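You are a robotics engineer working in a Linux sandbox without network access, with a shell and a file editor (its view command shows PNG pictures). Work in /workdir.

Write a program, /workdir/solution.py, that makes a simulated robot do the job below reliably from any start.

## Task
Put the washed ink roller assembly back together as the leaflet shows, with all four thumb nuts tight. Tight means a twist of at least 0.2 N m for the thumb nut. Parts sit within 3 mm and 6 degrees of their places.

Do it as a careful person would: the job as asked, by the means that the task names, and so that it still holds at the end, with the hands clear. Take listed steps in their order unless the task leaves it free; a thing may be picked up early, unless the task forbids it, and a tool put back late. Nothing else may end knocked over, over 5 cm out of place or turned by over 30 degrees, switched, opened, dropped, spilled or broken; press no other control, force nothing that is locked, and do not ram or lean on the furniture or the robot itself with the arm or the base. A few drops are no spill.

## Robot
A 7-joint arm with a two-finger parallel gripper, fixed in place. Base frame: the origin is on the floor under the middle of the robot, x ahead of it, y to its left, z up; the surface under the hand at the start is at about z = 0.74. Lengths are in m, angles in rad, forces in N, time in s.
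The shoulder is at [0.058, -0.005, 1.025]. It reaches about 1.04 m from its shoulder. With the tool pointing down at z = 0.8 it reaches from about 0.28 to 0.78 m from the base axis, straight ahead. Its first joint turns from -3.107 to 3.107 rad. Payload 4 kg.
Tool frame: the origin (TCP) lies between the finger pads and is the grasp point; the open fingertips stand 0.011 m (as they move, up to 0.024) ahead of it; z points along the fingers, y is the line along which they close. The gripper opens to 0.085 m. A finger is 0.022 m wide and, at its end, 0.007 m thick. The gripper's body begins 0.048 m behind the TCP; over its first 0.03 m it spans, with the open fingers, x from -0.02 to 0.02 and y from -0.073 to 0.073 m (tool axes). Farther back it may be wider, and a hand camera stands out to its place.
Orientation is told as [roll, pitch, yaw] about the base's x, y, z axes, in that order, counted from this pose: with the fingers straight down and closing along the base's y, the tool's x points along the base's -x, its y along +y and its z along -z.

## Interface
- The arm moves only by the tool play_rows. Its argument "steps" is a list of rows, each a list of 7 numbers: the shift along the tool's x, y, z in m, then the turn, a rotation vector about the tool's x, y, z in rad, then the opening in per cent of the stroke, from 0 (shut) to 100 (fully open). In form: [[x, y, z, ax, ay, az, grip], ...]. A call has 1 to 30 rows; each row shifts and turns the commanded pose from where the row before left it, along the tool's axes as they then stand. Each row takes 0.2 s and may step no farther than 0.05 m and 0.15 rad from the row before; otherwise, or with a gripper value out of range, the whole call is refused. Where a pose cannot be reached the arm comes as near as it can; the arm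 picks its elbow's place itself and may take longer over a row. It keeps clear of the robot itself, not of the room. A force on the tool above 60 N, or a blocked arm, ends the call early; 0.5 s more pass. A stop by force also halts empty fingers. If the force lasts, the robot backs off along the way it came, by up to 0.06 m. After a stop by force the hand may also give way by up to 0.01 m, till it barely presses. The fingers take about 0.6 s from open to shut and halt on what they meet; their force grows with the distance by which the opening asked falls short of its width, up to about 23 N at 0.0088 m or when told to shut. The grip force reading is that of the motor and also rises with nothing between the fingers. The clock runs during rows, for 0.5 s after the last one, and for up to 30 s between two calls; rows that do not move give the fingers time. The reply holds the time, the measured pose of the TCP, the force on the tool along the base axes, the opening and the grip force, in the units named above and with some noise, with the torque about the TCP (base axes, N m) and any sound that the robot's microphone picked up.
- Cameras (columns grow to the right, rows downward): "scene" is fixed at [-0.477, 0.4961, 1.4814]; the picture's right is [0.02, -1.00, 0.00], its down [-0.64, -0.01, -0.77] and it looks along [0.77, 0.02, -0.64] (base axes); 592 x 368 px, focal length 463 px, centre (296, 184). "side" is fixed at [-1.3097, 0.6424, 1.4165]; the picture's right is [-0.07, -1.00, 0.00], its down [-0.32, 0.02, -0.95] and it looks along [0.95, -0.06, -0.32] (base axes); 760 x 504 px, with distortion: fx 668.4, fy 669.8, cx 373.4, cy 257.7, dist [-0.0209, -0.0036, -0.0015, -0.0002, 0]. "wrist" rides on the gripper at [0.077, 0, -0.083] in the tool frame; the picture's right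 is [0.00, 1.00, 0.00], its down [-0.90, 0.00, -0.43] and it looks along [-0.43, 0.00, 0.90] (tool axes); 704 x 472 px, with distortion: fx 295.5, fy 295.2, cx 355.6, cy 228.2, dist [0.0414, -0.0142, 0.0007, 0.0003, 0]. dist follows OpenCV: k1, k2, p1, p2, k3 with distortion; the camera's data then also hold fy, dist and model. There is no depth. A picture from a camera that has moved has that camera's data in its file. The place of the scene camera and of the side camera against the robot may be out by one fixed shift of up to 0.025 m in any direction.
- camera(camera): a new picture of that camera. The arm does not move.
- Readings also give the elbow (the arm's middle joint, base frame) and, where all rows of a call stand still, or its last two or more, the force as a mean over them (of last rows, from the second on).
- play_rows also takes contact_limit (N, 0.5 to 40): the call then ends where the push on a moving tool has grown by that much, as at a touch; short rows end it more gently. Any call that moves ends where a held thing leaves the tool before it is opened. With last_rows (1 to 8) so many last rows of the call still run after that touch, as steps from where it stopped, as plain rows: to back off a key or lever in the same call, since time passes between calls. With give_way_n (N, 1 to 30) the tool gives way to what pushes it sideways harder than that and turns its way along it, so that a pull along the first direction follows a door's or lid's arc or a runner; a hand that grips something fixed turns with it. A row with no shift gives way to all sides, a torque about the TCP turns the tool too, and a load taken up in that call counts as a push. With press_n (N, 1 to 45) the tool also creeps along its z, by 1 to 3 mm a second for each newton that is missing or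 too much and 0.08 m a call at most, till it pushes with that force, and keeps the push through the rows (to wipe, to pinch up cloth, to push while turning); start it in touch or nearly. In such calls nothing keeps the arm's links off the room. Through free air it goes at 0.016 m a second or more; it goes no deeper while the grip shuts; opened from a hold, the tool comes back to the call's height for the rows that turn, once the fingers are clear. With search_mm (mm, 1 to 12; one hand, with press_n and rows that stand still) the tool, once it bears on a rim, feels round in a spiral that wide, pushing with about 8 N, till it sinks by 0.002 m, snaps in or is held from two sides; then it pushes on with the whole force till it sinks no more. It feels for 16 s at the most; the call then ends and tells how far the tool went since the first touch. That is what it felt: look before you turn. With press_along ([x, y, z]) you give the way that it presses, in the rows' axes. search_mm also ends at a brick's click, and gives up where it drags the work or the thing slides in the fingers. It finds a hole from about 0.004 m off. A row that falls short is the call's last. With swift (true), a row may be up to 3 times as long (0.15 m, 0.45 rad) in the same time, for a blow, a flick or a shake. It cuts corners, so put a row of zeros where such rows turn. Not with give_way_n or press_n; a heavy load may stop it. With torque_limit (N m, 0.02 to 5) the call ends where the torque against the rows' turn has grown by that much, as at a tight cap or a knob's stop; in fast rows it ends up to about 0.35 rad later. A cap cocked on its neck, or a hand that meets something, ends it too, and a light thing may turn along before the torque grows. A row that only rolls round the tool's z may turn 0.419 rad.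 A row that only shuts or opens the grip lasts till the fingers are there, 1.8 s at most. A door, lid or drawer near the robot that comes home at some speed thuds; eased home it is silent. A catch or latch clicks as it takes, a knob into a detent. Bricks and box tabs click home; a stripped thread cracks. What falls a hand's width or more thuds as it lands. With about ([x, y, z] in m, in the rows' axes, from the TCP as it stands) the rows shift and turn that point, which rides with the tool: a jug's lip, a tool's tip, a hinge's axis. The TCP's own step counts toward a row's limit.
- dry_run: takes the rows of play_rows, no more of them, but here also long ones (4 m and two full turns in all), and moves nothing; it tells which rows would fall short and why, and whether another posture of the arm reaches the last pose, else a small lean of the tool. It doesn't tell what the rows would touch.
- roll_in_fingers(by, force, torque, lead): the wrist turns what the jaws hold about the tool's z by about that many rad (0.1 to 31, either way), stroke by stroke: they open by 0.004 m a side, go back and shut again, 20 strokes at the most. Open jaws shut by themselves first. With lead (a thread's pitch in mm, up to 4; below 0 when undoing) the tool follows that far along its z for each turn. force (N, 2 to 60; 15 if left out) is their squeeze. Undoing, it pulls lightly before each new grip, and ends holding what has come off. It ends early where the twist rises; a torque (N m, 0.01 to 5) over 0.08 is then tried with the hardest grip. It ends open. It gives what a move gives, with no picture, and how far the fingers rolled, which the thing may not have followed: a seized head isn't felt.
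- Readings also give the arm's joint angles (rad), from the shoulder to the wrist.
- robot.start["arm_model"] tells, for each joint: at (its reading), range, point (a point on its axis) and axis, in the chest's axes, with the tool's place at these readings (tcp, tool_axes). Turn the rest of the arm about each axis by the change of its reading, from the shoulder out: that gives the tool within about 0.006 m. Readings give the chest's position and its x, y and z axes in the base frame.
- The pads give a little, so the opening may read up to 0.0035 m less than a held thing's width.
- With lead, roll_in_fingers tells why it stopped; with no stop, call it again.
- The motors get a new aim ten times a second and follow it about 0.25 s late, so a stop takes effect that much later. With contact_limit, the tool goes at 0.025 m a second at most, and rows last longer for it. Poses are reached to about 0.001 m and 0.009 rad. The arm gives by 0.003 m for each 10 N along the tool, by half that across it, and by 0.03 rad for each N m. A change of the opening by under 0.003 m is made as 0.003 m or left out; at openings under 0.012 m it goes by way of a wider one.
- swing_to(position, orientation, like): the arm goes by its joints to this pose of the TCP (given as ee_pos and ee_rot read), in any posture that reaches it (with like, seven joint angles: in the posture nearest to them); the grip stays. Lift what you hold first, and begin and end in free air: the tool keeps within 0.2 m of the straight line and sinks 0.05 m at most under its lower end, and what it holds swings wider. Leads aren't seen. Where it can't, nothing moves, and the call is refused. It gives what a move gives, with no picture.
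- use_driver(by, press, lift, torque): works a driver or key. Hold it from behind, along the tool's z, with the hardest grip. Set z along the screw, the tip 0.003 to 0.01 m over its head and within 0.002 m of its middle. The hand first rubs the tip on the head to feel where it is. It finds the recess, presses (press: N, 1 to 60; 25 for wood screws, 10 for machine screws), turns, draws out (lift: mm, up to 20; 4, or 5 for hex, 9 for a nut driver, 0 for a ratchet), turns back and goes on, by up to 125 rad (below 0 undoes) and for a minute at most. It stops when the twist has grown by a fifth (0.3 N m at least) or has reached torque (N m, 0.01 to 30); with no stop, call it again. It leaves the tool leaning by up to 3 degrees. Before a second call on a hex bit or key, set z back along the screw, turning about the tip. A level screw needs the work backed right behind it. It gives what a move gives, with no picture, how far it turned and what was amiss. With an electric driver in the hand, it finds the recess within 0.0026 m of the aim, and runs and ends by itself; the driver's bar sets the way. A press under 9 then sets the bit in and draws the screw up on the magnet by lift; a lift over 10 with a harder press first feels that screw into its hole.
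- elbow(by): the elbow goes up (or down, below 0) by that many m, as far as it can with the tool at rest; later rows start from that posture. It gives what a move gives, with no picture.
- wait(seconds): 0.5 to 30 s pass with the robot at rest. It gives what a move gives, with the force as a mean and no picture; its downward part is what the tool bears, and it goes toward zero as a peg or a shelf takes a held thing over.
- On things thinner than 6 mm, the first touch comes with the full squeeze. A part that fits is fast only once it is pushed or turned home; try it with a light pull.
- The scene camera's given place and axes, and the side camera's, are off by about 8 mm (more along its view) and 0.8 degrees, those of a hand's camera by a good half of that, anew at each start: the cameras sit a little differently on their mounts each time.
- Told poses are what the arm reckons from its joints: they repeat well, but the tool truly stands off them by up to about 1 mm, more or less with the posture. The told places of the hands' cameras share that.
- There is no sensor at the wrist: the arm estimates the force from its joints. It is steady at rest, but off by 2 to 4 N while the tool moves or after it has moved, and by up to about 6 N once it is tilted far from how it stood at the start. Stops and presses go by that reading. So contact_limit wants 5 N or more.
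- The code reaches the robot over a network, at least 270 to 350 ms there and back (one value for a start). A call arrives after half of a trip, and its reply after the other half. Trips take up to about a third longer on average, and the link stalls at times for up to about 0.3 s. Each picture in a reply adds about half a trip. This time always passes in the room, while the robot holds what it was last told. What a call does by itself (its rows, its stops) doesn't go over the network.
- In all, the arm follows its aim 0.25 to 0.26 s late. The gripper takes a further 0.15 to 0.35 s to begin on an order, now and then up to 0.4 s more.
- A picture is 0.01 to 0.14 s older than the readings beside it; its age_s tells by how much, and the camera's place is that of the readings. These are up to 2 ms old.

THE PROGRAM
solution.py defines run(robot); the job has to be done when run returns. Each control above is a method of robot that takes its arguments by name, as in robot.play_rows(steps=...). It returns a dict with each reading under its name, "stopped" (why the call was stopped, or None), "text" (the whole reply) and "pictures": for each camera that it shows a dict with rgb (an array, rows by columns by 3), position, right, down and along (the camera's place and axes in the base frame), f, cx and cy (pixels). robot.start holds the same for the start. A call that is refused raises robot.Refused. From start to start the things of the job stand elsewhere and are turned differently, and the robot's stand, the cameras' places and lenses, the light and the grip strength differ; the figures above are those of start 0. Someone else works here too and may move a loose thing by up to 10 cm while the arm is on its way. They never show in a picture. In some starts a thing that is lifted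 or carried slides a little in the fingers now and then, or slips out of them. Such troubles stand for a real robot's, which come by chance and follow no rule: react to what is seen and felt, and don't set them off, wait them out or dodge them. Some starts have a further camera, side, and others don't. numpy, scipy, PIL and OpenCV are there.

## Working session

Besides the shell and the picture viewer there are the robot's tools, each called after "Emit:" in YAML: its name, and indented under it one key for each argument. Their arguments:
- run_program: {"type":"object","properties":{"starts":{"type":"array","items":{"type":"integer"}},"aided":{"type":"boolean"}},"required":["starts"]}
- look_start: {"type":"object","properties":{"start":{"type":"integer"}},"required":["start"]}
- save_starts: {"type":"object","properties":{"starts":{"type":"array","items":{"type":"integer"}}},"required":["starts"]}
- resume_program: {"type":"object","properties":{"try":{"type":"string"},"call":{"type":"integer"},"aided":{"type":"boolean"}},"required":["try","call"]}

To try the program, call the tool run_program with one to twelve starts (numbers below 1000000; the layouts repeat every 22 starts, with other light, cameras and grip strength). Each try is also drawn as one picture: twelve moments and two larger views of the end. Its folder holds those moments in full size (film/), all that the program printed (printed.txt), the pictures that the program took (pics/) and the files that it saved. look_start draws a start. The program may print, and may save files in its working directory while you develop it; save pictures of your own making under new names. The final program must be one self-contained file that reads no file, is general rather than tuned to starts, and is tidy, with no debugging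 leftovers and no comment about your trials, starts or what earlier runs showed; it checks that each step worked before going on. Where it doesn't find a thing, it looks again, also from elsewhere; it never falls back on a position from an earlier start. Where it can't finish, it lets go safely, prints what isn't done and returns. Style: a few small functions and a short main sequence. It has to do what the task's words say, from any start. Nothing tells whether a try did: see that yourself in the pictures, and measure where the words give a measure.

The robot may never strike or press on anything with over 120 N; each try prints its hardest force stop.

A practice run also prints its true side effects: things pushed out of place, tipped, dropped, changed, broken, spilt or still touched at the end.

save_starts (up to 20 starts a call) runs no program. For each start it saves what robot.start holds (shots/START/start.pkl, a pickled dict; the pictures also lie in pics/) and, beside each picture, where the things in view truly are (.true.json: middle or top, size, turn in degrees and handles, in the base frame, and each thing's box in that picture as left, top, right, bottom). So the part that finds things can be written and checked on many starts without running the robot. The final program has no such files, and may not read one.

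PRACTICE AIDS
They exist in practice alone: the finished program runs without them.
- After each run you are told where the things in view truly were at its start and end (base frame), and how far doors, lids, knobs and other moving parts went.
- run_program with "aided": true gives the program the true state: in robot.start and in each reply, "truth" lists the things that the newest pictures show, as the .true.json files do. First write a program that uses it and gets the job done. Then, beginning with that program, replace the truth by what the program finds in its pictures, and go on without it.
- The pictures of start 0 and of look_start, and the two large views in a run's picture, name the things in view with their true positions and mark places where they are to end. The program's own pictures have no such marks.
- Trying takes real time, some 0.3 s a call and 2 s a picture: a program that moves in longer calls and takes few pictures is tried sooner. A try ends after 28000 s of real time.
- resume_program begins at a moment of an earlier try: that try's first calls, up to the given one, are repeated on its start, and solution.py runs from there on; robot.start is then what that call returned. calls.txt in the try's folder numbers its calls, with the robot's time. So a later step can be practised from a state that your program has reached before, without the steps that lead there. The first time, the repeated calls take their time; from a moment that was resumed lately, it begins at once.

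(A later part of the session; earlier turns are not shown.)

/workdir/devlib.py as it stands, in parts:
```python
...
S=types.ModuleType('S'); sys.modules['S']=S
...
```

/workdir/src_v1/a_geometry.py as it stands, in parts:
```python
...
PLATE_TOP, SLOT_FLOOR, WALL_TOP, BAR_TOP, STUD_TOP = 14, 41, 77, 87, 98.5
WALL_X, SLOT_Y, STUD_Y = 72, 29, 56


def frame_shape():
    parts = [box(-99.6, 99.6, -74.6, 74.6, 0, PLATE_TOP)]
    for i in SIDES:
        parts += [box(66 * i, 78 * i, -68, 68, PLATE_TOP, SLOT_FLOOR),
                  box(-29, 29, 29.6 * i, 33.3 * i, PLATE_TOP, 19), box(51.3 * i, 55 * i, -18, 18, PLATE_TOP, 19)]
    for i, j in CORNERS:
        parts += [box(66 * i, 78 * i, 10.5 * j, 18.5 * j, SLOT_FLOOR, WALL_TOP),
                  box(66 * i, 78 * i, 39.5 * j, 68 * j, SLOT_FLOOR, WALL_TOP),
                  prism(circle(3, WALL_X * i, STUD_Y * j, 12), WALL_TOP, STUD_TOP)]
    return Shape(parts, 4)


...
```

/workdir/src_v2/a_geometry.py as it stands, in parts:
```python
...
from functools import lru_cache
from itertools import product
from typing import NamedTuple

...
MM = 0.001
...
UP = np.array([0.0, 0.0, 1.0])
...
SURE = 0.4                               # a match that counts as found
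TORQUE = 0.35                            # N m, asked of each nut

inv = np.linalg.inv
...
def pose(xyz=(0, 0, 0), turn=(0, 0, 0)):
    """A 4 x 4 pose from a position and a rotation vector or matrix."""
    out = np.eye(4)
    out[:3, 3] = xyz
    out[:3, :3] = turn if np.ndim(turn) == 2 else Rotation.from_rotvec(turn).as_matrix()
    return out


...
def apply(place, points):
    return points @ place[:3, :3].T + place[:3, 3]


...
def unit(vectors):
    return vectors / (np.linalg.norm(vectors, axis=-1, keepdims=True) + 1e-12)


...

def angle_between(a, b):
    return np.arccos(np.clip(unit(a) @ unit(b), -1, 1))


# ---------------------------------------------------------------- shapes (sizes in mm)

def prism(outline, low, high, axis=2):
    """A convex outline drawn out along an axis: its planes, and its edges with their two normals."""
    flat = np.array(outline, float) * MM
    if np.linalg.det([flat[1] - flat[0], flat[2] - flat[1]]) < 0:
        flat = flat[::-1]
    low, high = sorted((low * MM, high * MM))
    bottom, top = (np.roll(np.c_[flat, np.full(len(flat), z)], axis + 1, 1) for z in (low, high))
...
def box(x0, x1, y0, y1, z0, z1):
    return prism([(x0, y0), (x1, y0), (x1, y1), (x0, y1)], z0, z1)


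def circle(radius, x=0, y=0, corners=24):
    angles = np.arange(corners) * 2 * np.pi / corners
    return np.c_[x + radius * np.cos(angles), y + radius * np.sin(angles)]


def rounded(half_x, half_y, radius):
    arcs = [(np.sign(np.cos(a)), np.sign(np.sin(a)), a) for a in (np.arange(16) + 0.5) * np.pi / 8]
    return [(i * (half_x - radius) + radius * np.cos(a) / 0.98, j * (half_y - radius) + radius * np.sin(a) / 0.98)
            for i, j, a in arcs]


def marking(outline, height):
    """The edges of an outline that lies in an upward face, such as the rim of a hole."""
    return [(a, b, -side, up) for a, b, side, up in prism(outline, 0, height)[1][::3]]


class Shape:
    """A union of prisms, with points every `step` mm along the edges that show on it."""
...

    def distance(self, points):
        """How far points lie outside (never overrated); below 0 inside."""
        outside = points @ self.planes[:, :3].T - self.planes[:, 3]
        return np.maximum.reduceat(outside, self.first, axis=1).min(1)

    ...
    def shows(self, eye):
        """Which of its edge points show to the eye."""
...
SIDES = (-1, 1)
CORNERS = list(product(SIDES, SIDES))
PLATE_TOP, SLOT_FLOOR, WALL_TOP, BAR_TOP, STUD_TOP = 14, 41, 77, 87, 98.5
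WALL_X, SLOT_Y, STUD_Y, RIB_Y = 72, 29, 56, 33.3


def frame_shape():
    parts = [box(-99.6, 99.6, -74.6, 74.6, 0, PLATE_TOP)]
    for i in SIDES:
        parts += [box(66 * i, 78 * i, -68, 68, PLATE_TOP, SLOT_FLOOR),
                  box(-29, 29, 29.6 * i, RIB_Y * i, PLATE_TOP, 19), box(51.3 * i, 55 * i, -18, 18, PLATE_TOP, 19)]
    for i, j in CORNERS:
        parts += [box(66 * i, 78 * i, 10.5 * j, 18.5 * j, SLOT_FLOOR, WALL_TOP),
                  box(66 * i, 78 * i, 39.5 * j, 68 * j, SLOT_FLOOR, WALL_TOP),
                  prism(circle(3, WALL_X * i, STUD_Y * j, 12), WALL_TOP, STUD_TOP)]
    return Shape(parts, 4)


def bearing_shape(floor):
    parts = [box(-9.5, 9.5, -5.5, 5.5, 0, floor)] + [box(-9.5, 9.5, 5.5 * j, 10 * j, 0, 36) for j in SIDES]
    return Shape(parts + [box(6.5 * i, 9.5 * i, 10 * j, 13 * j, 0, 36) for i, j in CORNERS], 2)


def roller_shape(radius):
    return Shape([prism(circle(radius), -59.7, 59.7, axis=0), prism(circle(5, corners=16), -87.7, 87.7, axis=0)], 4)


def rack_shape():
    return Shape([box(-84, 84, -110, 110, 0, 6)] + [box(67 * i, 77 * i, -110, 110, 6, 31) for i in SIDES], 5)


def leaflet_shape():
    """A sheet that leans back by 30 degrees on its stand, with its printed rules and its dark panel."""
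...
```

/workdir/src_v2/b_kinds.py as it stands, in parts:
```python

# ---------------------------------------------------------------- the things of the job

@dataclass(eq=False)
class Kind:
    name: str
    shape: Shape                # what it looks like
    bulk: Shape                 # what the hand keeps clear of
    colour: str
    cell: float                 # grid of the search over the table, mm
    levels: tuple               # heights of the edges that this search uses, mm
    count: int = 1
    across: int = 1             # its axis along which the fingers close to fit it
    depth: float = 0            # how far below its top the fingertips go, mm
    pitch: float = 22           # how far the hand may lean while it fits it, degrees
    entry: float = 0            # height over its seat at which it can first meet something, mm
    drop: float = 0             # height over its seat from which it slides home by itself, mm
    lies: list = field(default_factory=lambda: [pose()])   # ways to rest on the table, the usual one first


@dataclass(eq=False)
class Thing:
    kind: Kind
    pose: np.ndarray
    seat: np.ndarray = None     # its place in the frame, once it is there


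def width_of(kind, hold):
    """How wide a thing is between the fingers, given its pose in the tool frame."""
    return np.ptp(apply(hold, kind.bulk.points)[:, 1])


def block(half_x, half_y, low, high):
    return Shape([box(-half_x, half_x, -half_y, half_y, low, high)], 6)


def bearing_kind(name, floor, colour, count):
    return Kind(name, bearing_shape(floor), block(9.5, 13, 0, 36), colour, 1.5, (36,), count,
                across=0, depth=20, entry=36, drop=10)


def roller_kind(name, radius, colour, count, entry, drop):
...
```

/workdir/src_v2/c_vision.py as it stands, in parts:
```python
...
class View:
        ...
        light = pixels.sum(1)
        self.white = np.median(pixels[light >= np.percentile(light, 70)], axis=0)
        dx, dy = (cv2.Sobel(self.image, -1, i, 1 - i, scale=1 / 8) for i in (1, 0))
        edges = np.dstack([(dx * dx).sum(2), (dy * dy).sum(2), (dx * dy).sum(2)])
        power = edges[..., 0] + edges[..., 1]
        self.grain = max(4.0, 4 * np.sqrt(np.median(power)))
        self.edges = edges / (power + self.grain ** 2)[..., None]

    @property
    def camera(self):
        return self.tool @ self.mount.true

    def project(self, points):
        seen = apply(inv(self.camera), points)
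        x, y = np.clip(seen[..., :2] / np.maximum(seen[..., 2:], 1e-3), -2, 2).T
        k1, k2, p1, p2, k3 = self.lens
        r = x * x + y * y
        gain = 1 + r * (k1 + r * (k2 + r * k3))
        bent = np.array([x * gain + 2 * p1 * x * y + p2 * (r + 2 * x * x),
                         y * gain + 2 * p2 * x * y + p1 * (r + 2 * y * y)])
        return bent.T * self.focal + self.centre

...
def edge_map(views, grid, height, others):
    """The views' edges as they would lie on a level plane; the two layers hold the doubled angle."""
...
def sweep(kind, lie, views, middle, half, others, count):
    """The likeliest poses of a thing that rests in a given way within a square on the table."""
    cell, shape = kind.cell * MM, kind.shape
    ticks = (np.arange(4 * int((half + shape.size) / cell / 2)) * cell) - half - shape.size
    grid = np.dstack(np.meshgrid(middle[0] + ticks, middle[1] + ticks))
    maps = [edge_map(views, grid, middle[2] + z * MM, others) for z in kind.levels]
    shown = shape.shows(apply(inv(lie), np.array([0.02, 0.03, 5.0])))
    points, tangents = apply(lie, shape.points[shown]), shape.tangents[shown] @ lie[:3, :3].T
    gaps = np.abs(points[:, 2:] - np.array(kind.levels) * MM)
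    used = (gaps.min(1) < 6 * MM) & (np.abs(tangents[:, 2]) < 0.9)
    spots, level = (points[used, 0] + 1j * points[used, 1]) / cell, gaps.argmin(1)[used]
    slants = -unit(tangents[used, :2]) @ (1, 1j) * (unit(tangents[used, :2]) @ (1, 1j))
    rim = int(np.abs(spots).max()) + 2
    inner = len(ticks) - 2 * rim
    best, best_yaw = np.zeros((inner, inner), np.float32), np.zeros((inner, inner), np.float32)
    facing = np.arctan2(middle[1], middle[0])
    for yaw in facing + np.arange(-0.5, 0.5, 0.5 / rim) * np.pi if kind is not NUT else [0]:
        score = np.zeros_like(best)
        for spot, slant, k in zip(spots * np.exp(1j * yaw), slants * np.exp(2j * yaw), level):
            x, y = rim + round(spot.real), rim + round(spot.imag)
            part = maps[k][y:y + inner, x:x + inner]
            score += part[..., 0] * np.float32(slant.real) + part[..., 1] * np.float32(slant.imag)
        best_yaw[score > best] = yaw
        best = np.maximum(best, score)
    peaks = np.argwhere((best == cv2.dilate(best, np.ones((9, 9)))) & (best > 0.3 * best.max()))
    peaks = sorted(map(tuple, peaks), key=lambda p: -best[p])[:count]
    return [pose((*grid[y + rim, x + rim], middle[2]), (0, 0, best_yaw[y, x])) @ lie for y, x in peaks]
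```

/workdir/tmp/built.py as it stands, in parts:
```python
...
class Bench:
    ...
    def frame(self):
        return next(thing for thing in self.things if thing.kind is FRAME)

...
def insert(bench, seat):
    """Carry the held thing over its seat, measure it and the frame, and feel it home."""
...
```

```bash
cd /workdir && python - <<'EOF'
import re
def sub(path, old, new, count=1):
    s=open(path).read()
    assert s.count(old)>=1, (path, old[:60])
    open(path,'w').write(s.replace(old,new,count))
A,B,C,D='src/a_geometry.py','src/b_kinds.py','src/c_vision.py','src/d_motion.py'
sub(A,"from itertools import product\n","from itertools import groupby, product\n")
sub(A,"TORQUE = 0.35                            # N m, asked of each nut\n",
"""LIKELY = 0.3                             # a match that will do where a thing is expected
TIGHT = 0.2                              # the twist that each nut has to take, N m
""")
sub(A,'''def angle_between(a, b):
    return np.arccos(np.clip(unit(a) @ unit(b), -1, 1))
''','''def angle_between(a, b):
    return np.arccos(np.clip(unit(a) @ unit(b), -1, 1))


def tilt_of(place):
    return angle_between(place[:3, 2], UP)


def upright_axis(place):
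    """Which of a pose's axes stands up or down, as a mask."""
    return np.abs(place[2, :3]) > 0.7
''')
sub(A,'''    def distance(self, points):
        """How far points''','''    @property
    def middle(self):
        return (self.points.min(0) + self.points.max(0)) / 2

    def distance(self, points):
        """How far points''')
sub(A,'''def rack_shape():''','''def nut_shape():
    holes = marking(circle(3.3, corners=12), 14)
    holes += [(a * (1, 1, 0), b * (1, 1, 0), side, -up) for a, b, side, up in holes]
    return Shape([prism(circle(13.5), 5, 14), prism(circle(8, corners=16), 0, 5)], 3, holes)


def rack_shape():''')
sub(A,"WALL_X, SLOT_Y, STUD_Y, RIB_Y = 72, 29, 56, 33.3\n","WALL_X, SLOT_Y, STUD_Y = 72, 29, 56\nNOTCHES_Y, NOTCH_Z = (-75, 0, 75), 29       # where the rollers' axes lie in the rack\n")
sub(A,"29.6 * i, RIB_Y * i","29.6 * i, 33.3 * i")
open(B,'w').write('''

# ---------------------------------------------------------------- the things of the job

@dataclass(eq=False)
class Kind:
    name: str
    shape: Shape                # what it looks like
    bulk: Shape                 # what the hand keeps clear of
    colour: str
    cell: float                 # grid of the search over the table, mm
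    count: int = 1
    levels: tuple = ()          # heights of the edges that this search uses, if there are several, mm
    turns: tuple = ()           # the quarter turns about x and y by which it can have toppled
    across: int = 1             # its axis along which the fingers close to fit it
    depth: float = 0            # how far below its top the fingertips go, mm
    pitch: float = 22           # how far the hand may lean while it fits it, degrees
    entry: float = 0            # height over its seat at which it can first meet something, mm
    drop: float = 0             # height over its seat from which it slides home by itself, mm

    @property
    def lies(self):
        """The poses in which it can rest on a level surface, the most upright first."""
        turns = [pose(turn=np.r_[turn, 0] * np.pi / 2) for turn in ((0, 0), *self.turns)]
        return [pose(np.r_[-apply(turn, self.bulk.middle)[:2], -apply(turn, self.bulk.points)[:, 2].min()]) @ turn
                for turn in turns]


@dataclass(eq=False)
class Thing:
    kind: Kind
    pose: np.ndarray
    seat: np.ndarray = None     # its place in the frame, once it is there


def width_of(kind, hold):
    """How wide a thing is between the fingers, given its pose in the tool frame."""
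    return np.ptp(apply(hold, kind.bulk.points)[:, 1])


def block(half_x, half_y, low, high):
    return Shape([box(-half_x, half_x, -half_y, half_y, low, high)], 6)


END_OVER_END = ((0, 1), (0, -1), (0, 2))


def bearing_kind(name, floor, colour, count):
    return Kind(name, bearing_shape(floor), block(9.5, 13, 0, 36), colour, 1.5, count,
                turns=((1, 0), (-1, 0), *END_OVER_END), across=0, depth=20, entry=36, drop=10)


def roller_kind(name, radius, colour, count, entry, drop):
    shape = roller_shape(radius)
    return Kind(name, shape, shape, colour, 3, count, depth=radius + 7, entry=entry, drop=drop)


FRAME = Kind('roller frame', frame_shape(), frame_shape(), 'green', 4, levels=(PLATE_TOP, WALL_TOP))
LEAFLET = Kind('leaflet', leaflet_shape(), Shape([prism([(0, 0), (262, 151), (0, 190)], -210, 210, axis=1)], 12),
               'any', 6, levels=(6, 87, 163, 239, 261))
RACK = Kind('rack', rack_shape(), rack_shape(), 'warm', 4, levels=(6, 31))
PAN = Kind('drip pan', Shape([prism(rounded(50, 28, 6), 0, 16)], 4, marking(rounded(48.5, 26.5, 4.5), 16)),
           block(50, 28, 0, 16), 'grey', 2.5, turns=END_OVER_END, depth=9, entry=5)
BRONZE = bearing_kind('bronze bearing', 6, 'warm', 4)
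NYLON = bearing_kind('nylon bearing', 24, 'grey', 2)
RUBBER = roller_kind('rubber roller', 18, 'blue', 2, entry=30, drop=6)
COPPER = roller_kind('copper roller', 15, 'warm', 1, entry=12, drop=10)
BAR = Kind('keeper bar', Shape([box(-68, 68, -9, 9, 0, 10)], 3,
                               [e for i in SIDES for e in marking(circle(4, STUD_Y * i, 0, 12), 10)]),
           block(68, 9, 0, 10), 'dark', 2.5, 2, depth=8, entry=21.5, drop=12)
NUT = Kind('thumb nut', nut_shape(), Shape([prism(circle(13, corners=12), 0, 14)], 6), 'warm', 1.5, 4,
           turns=END_OVER_END, depth=10, pitch=33, entry=5.5)
KINDS = (FRAME, LEAFLET, RACK, RUBBER, COPPER, PAN, BAR, BRONZE, NYLON, NUT)
ROLLERS = (RUBBER, COPPER)

NUT_TRAVEL, THREAD_LEAD = 6, 1      # how far a nut runs down its stud, in all and in one turn, mm


def usual_lie(kind):
    return pose((0, 0, NOTCH_Z * MM)) if kind in ROLLERS else pose()


def round_from_above(kind, place):
    return kind is NUT and upright_axis(place)[2]


def seat_at(x, y, z, yaw=0):
    return pose(np.array([x, y, z]) * MM, (0, 0, yaw))


STEPS = ([(PAN, seat_at(0, 0, PLATE_TOP))]
         + [(BRONZE, seat_at(WALL_X * i, SLOT_Y * j, SLOT_FLOOR)) for i, j in CORNERS]
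         + [(NYLON, seat_at(WALL_X * i, 0, SLOT_FLOOR)) for i in SIDES]
         + [(RUBBER, seat_at(0, SLOT_Y * j, 52)) for j in SIDES]
         + [(COPPER, seat_at(0, 0, 70.2))]
         + [(BAR, seat_at(WALL_X * i, 0, WALL_TOP, np.pi / 2)) for i in SIDES]
         + [(NUT, seat_at(WALL_X * i, STUD_Y * j, BAR_TOP + NUT_TRAVEL)) for i, j in CORNERS])
''')
sub(C,'''    maps = [edge_map(views, grid, middle[2] + z * MM, others) for z in kind.levels]
    shown = shape.shows(apply(inv(lie), np.array([0.02, 0.03, 5.0])))
    points, tangents = apply(lie, shape.points[shown]), shape.tangents[shown] @ lie[:3, :3].T
    gaps = np.abs(points[:, 2:] - np.array(kind.levels) * MM)
''','''    shown = shape.shows(apply(inv(lie), np.array([0.02, 0.03, 5.0])))
    points, tangents = apply(lie, shape.points[shown]), shape.tangents[shown] @ lie[:3, :3].T
    levels = np.array(kind.levels) * MM if kind.levels else np.percentile(points[:, 2], [60])
    maps = [edge_map(views, grid, middle[2] + z, others) for z in levels]
    gaps = np.abs(points[:, 2:] - levels)
''')
sub(C,"for yaw in facing + np.arange(-0.5, 0.5, 0.5 / rim) * np.pi if kind is not NUT else [0]:",
      "for yaw in [0] if round_from_above(kind, lie) else facing + np.arange(-0.5, 0.5, 0.5 / rim) * np.pi:")
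EOF
python - <<'EOF'
import sys; sys.path.insert(0,'/workdir')
from devlib import *
for k in S.KINDS[3:]:
    out=[]
    for lie in [S.usual_lie(k)]+k.lies:
        sh=k.shape.shows(S.apply(S.inv(lie),np.array([.02,.03,5.]))); z=S.apply(lie,k.shape.points[sh])[:,2]
        out.append('%.1f/%.1f(%d)'%(np.percentile(z,60)*1000,z.max()*1000,(abs(z-np.percentile(z,60))<.006).sum()))
    print(k.name,out,k.bulk.middle.round(4),k.lies[0][:3,3].round(4))
EOF
```

```text
rubber roller ['29.0/46.7(124)', '18.0/35.7(124)'] [0. 0. 0.] [0.    0.    0.018]
copper roller ['29.0/43.7(130)', '15.0/29.7(130)'] [0. 0. 0.] [0.    0.    0.015]
drip pan ['16.0/16.0(162)', '16.0/16.0(162)', '76.5/100.0(18)', '89.1/100.0(18)', '16.0/16.0(85)'] [0.    0.    0.008] [0. 0. 0.]
keeper bar ['10.0/10.0(134)', '10.0/10.0(134)'] [0.    0.    0.005] [0. 0. 0.]
bronze bearing ['25.0/36.0(96)', '25.0/36.0(96)', '23.0/26.0(192)', '23.0/26.0(192)', '16.0/19.0(210)', '16.0/19.0(210)', '27.0/36.0(132)'] [0.    0.    0.018] [0. 0. 0.]
nylon bearing ['27.0/36.0(136)', '27.0/36.0(136)', '23.0/26.0(174)', '23.0/26.0(174)', '16.0/19.0(192)', '16.0/19.0(192)', '25.0/36.0(72)'] [0.    0.    0.018] [0. 0. 0.]
thumb nut ['14.0/14.0(40)', '14.0/14.0(40)', '14.5/26.3(66)', '14.5/26.3(66)', '9.0/14.0(76)'] [0.    0.    0.007] [0. 0. 0.]
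```

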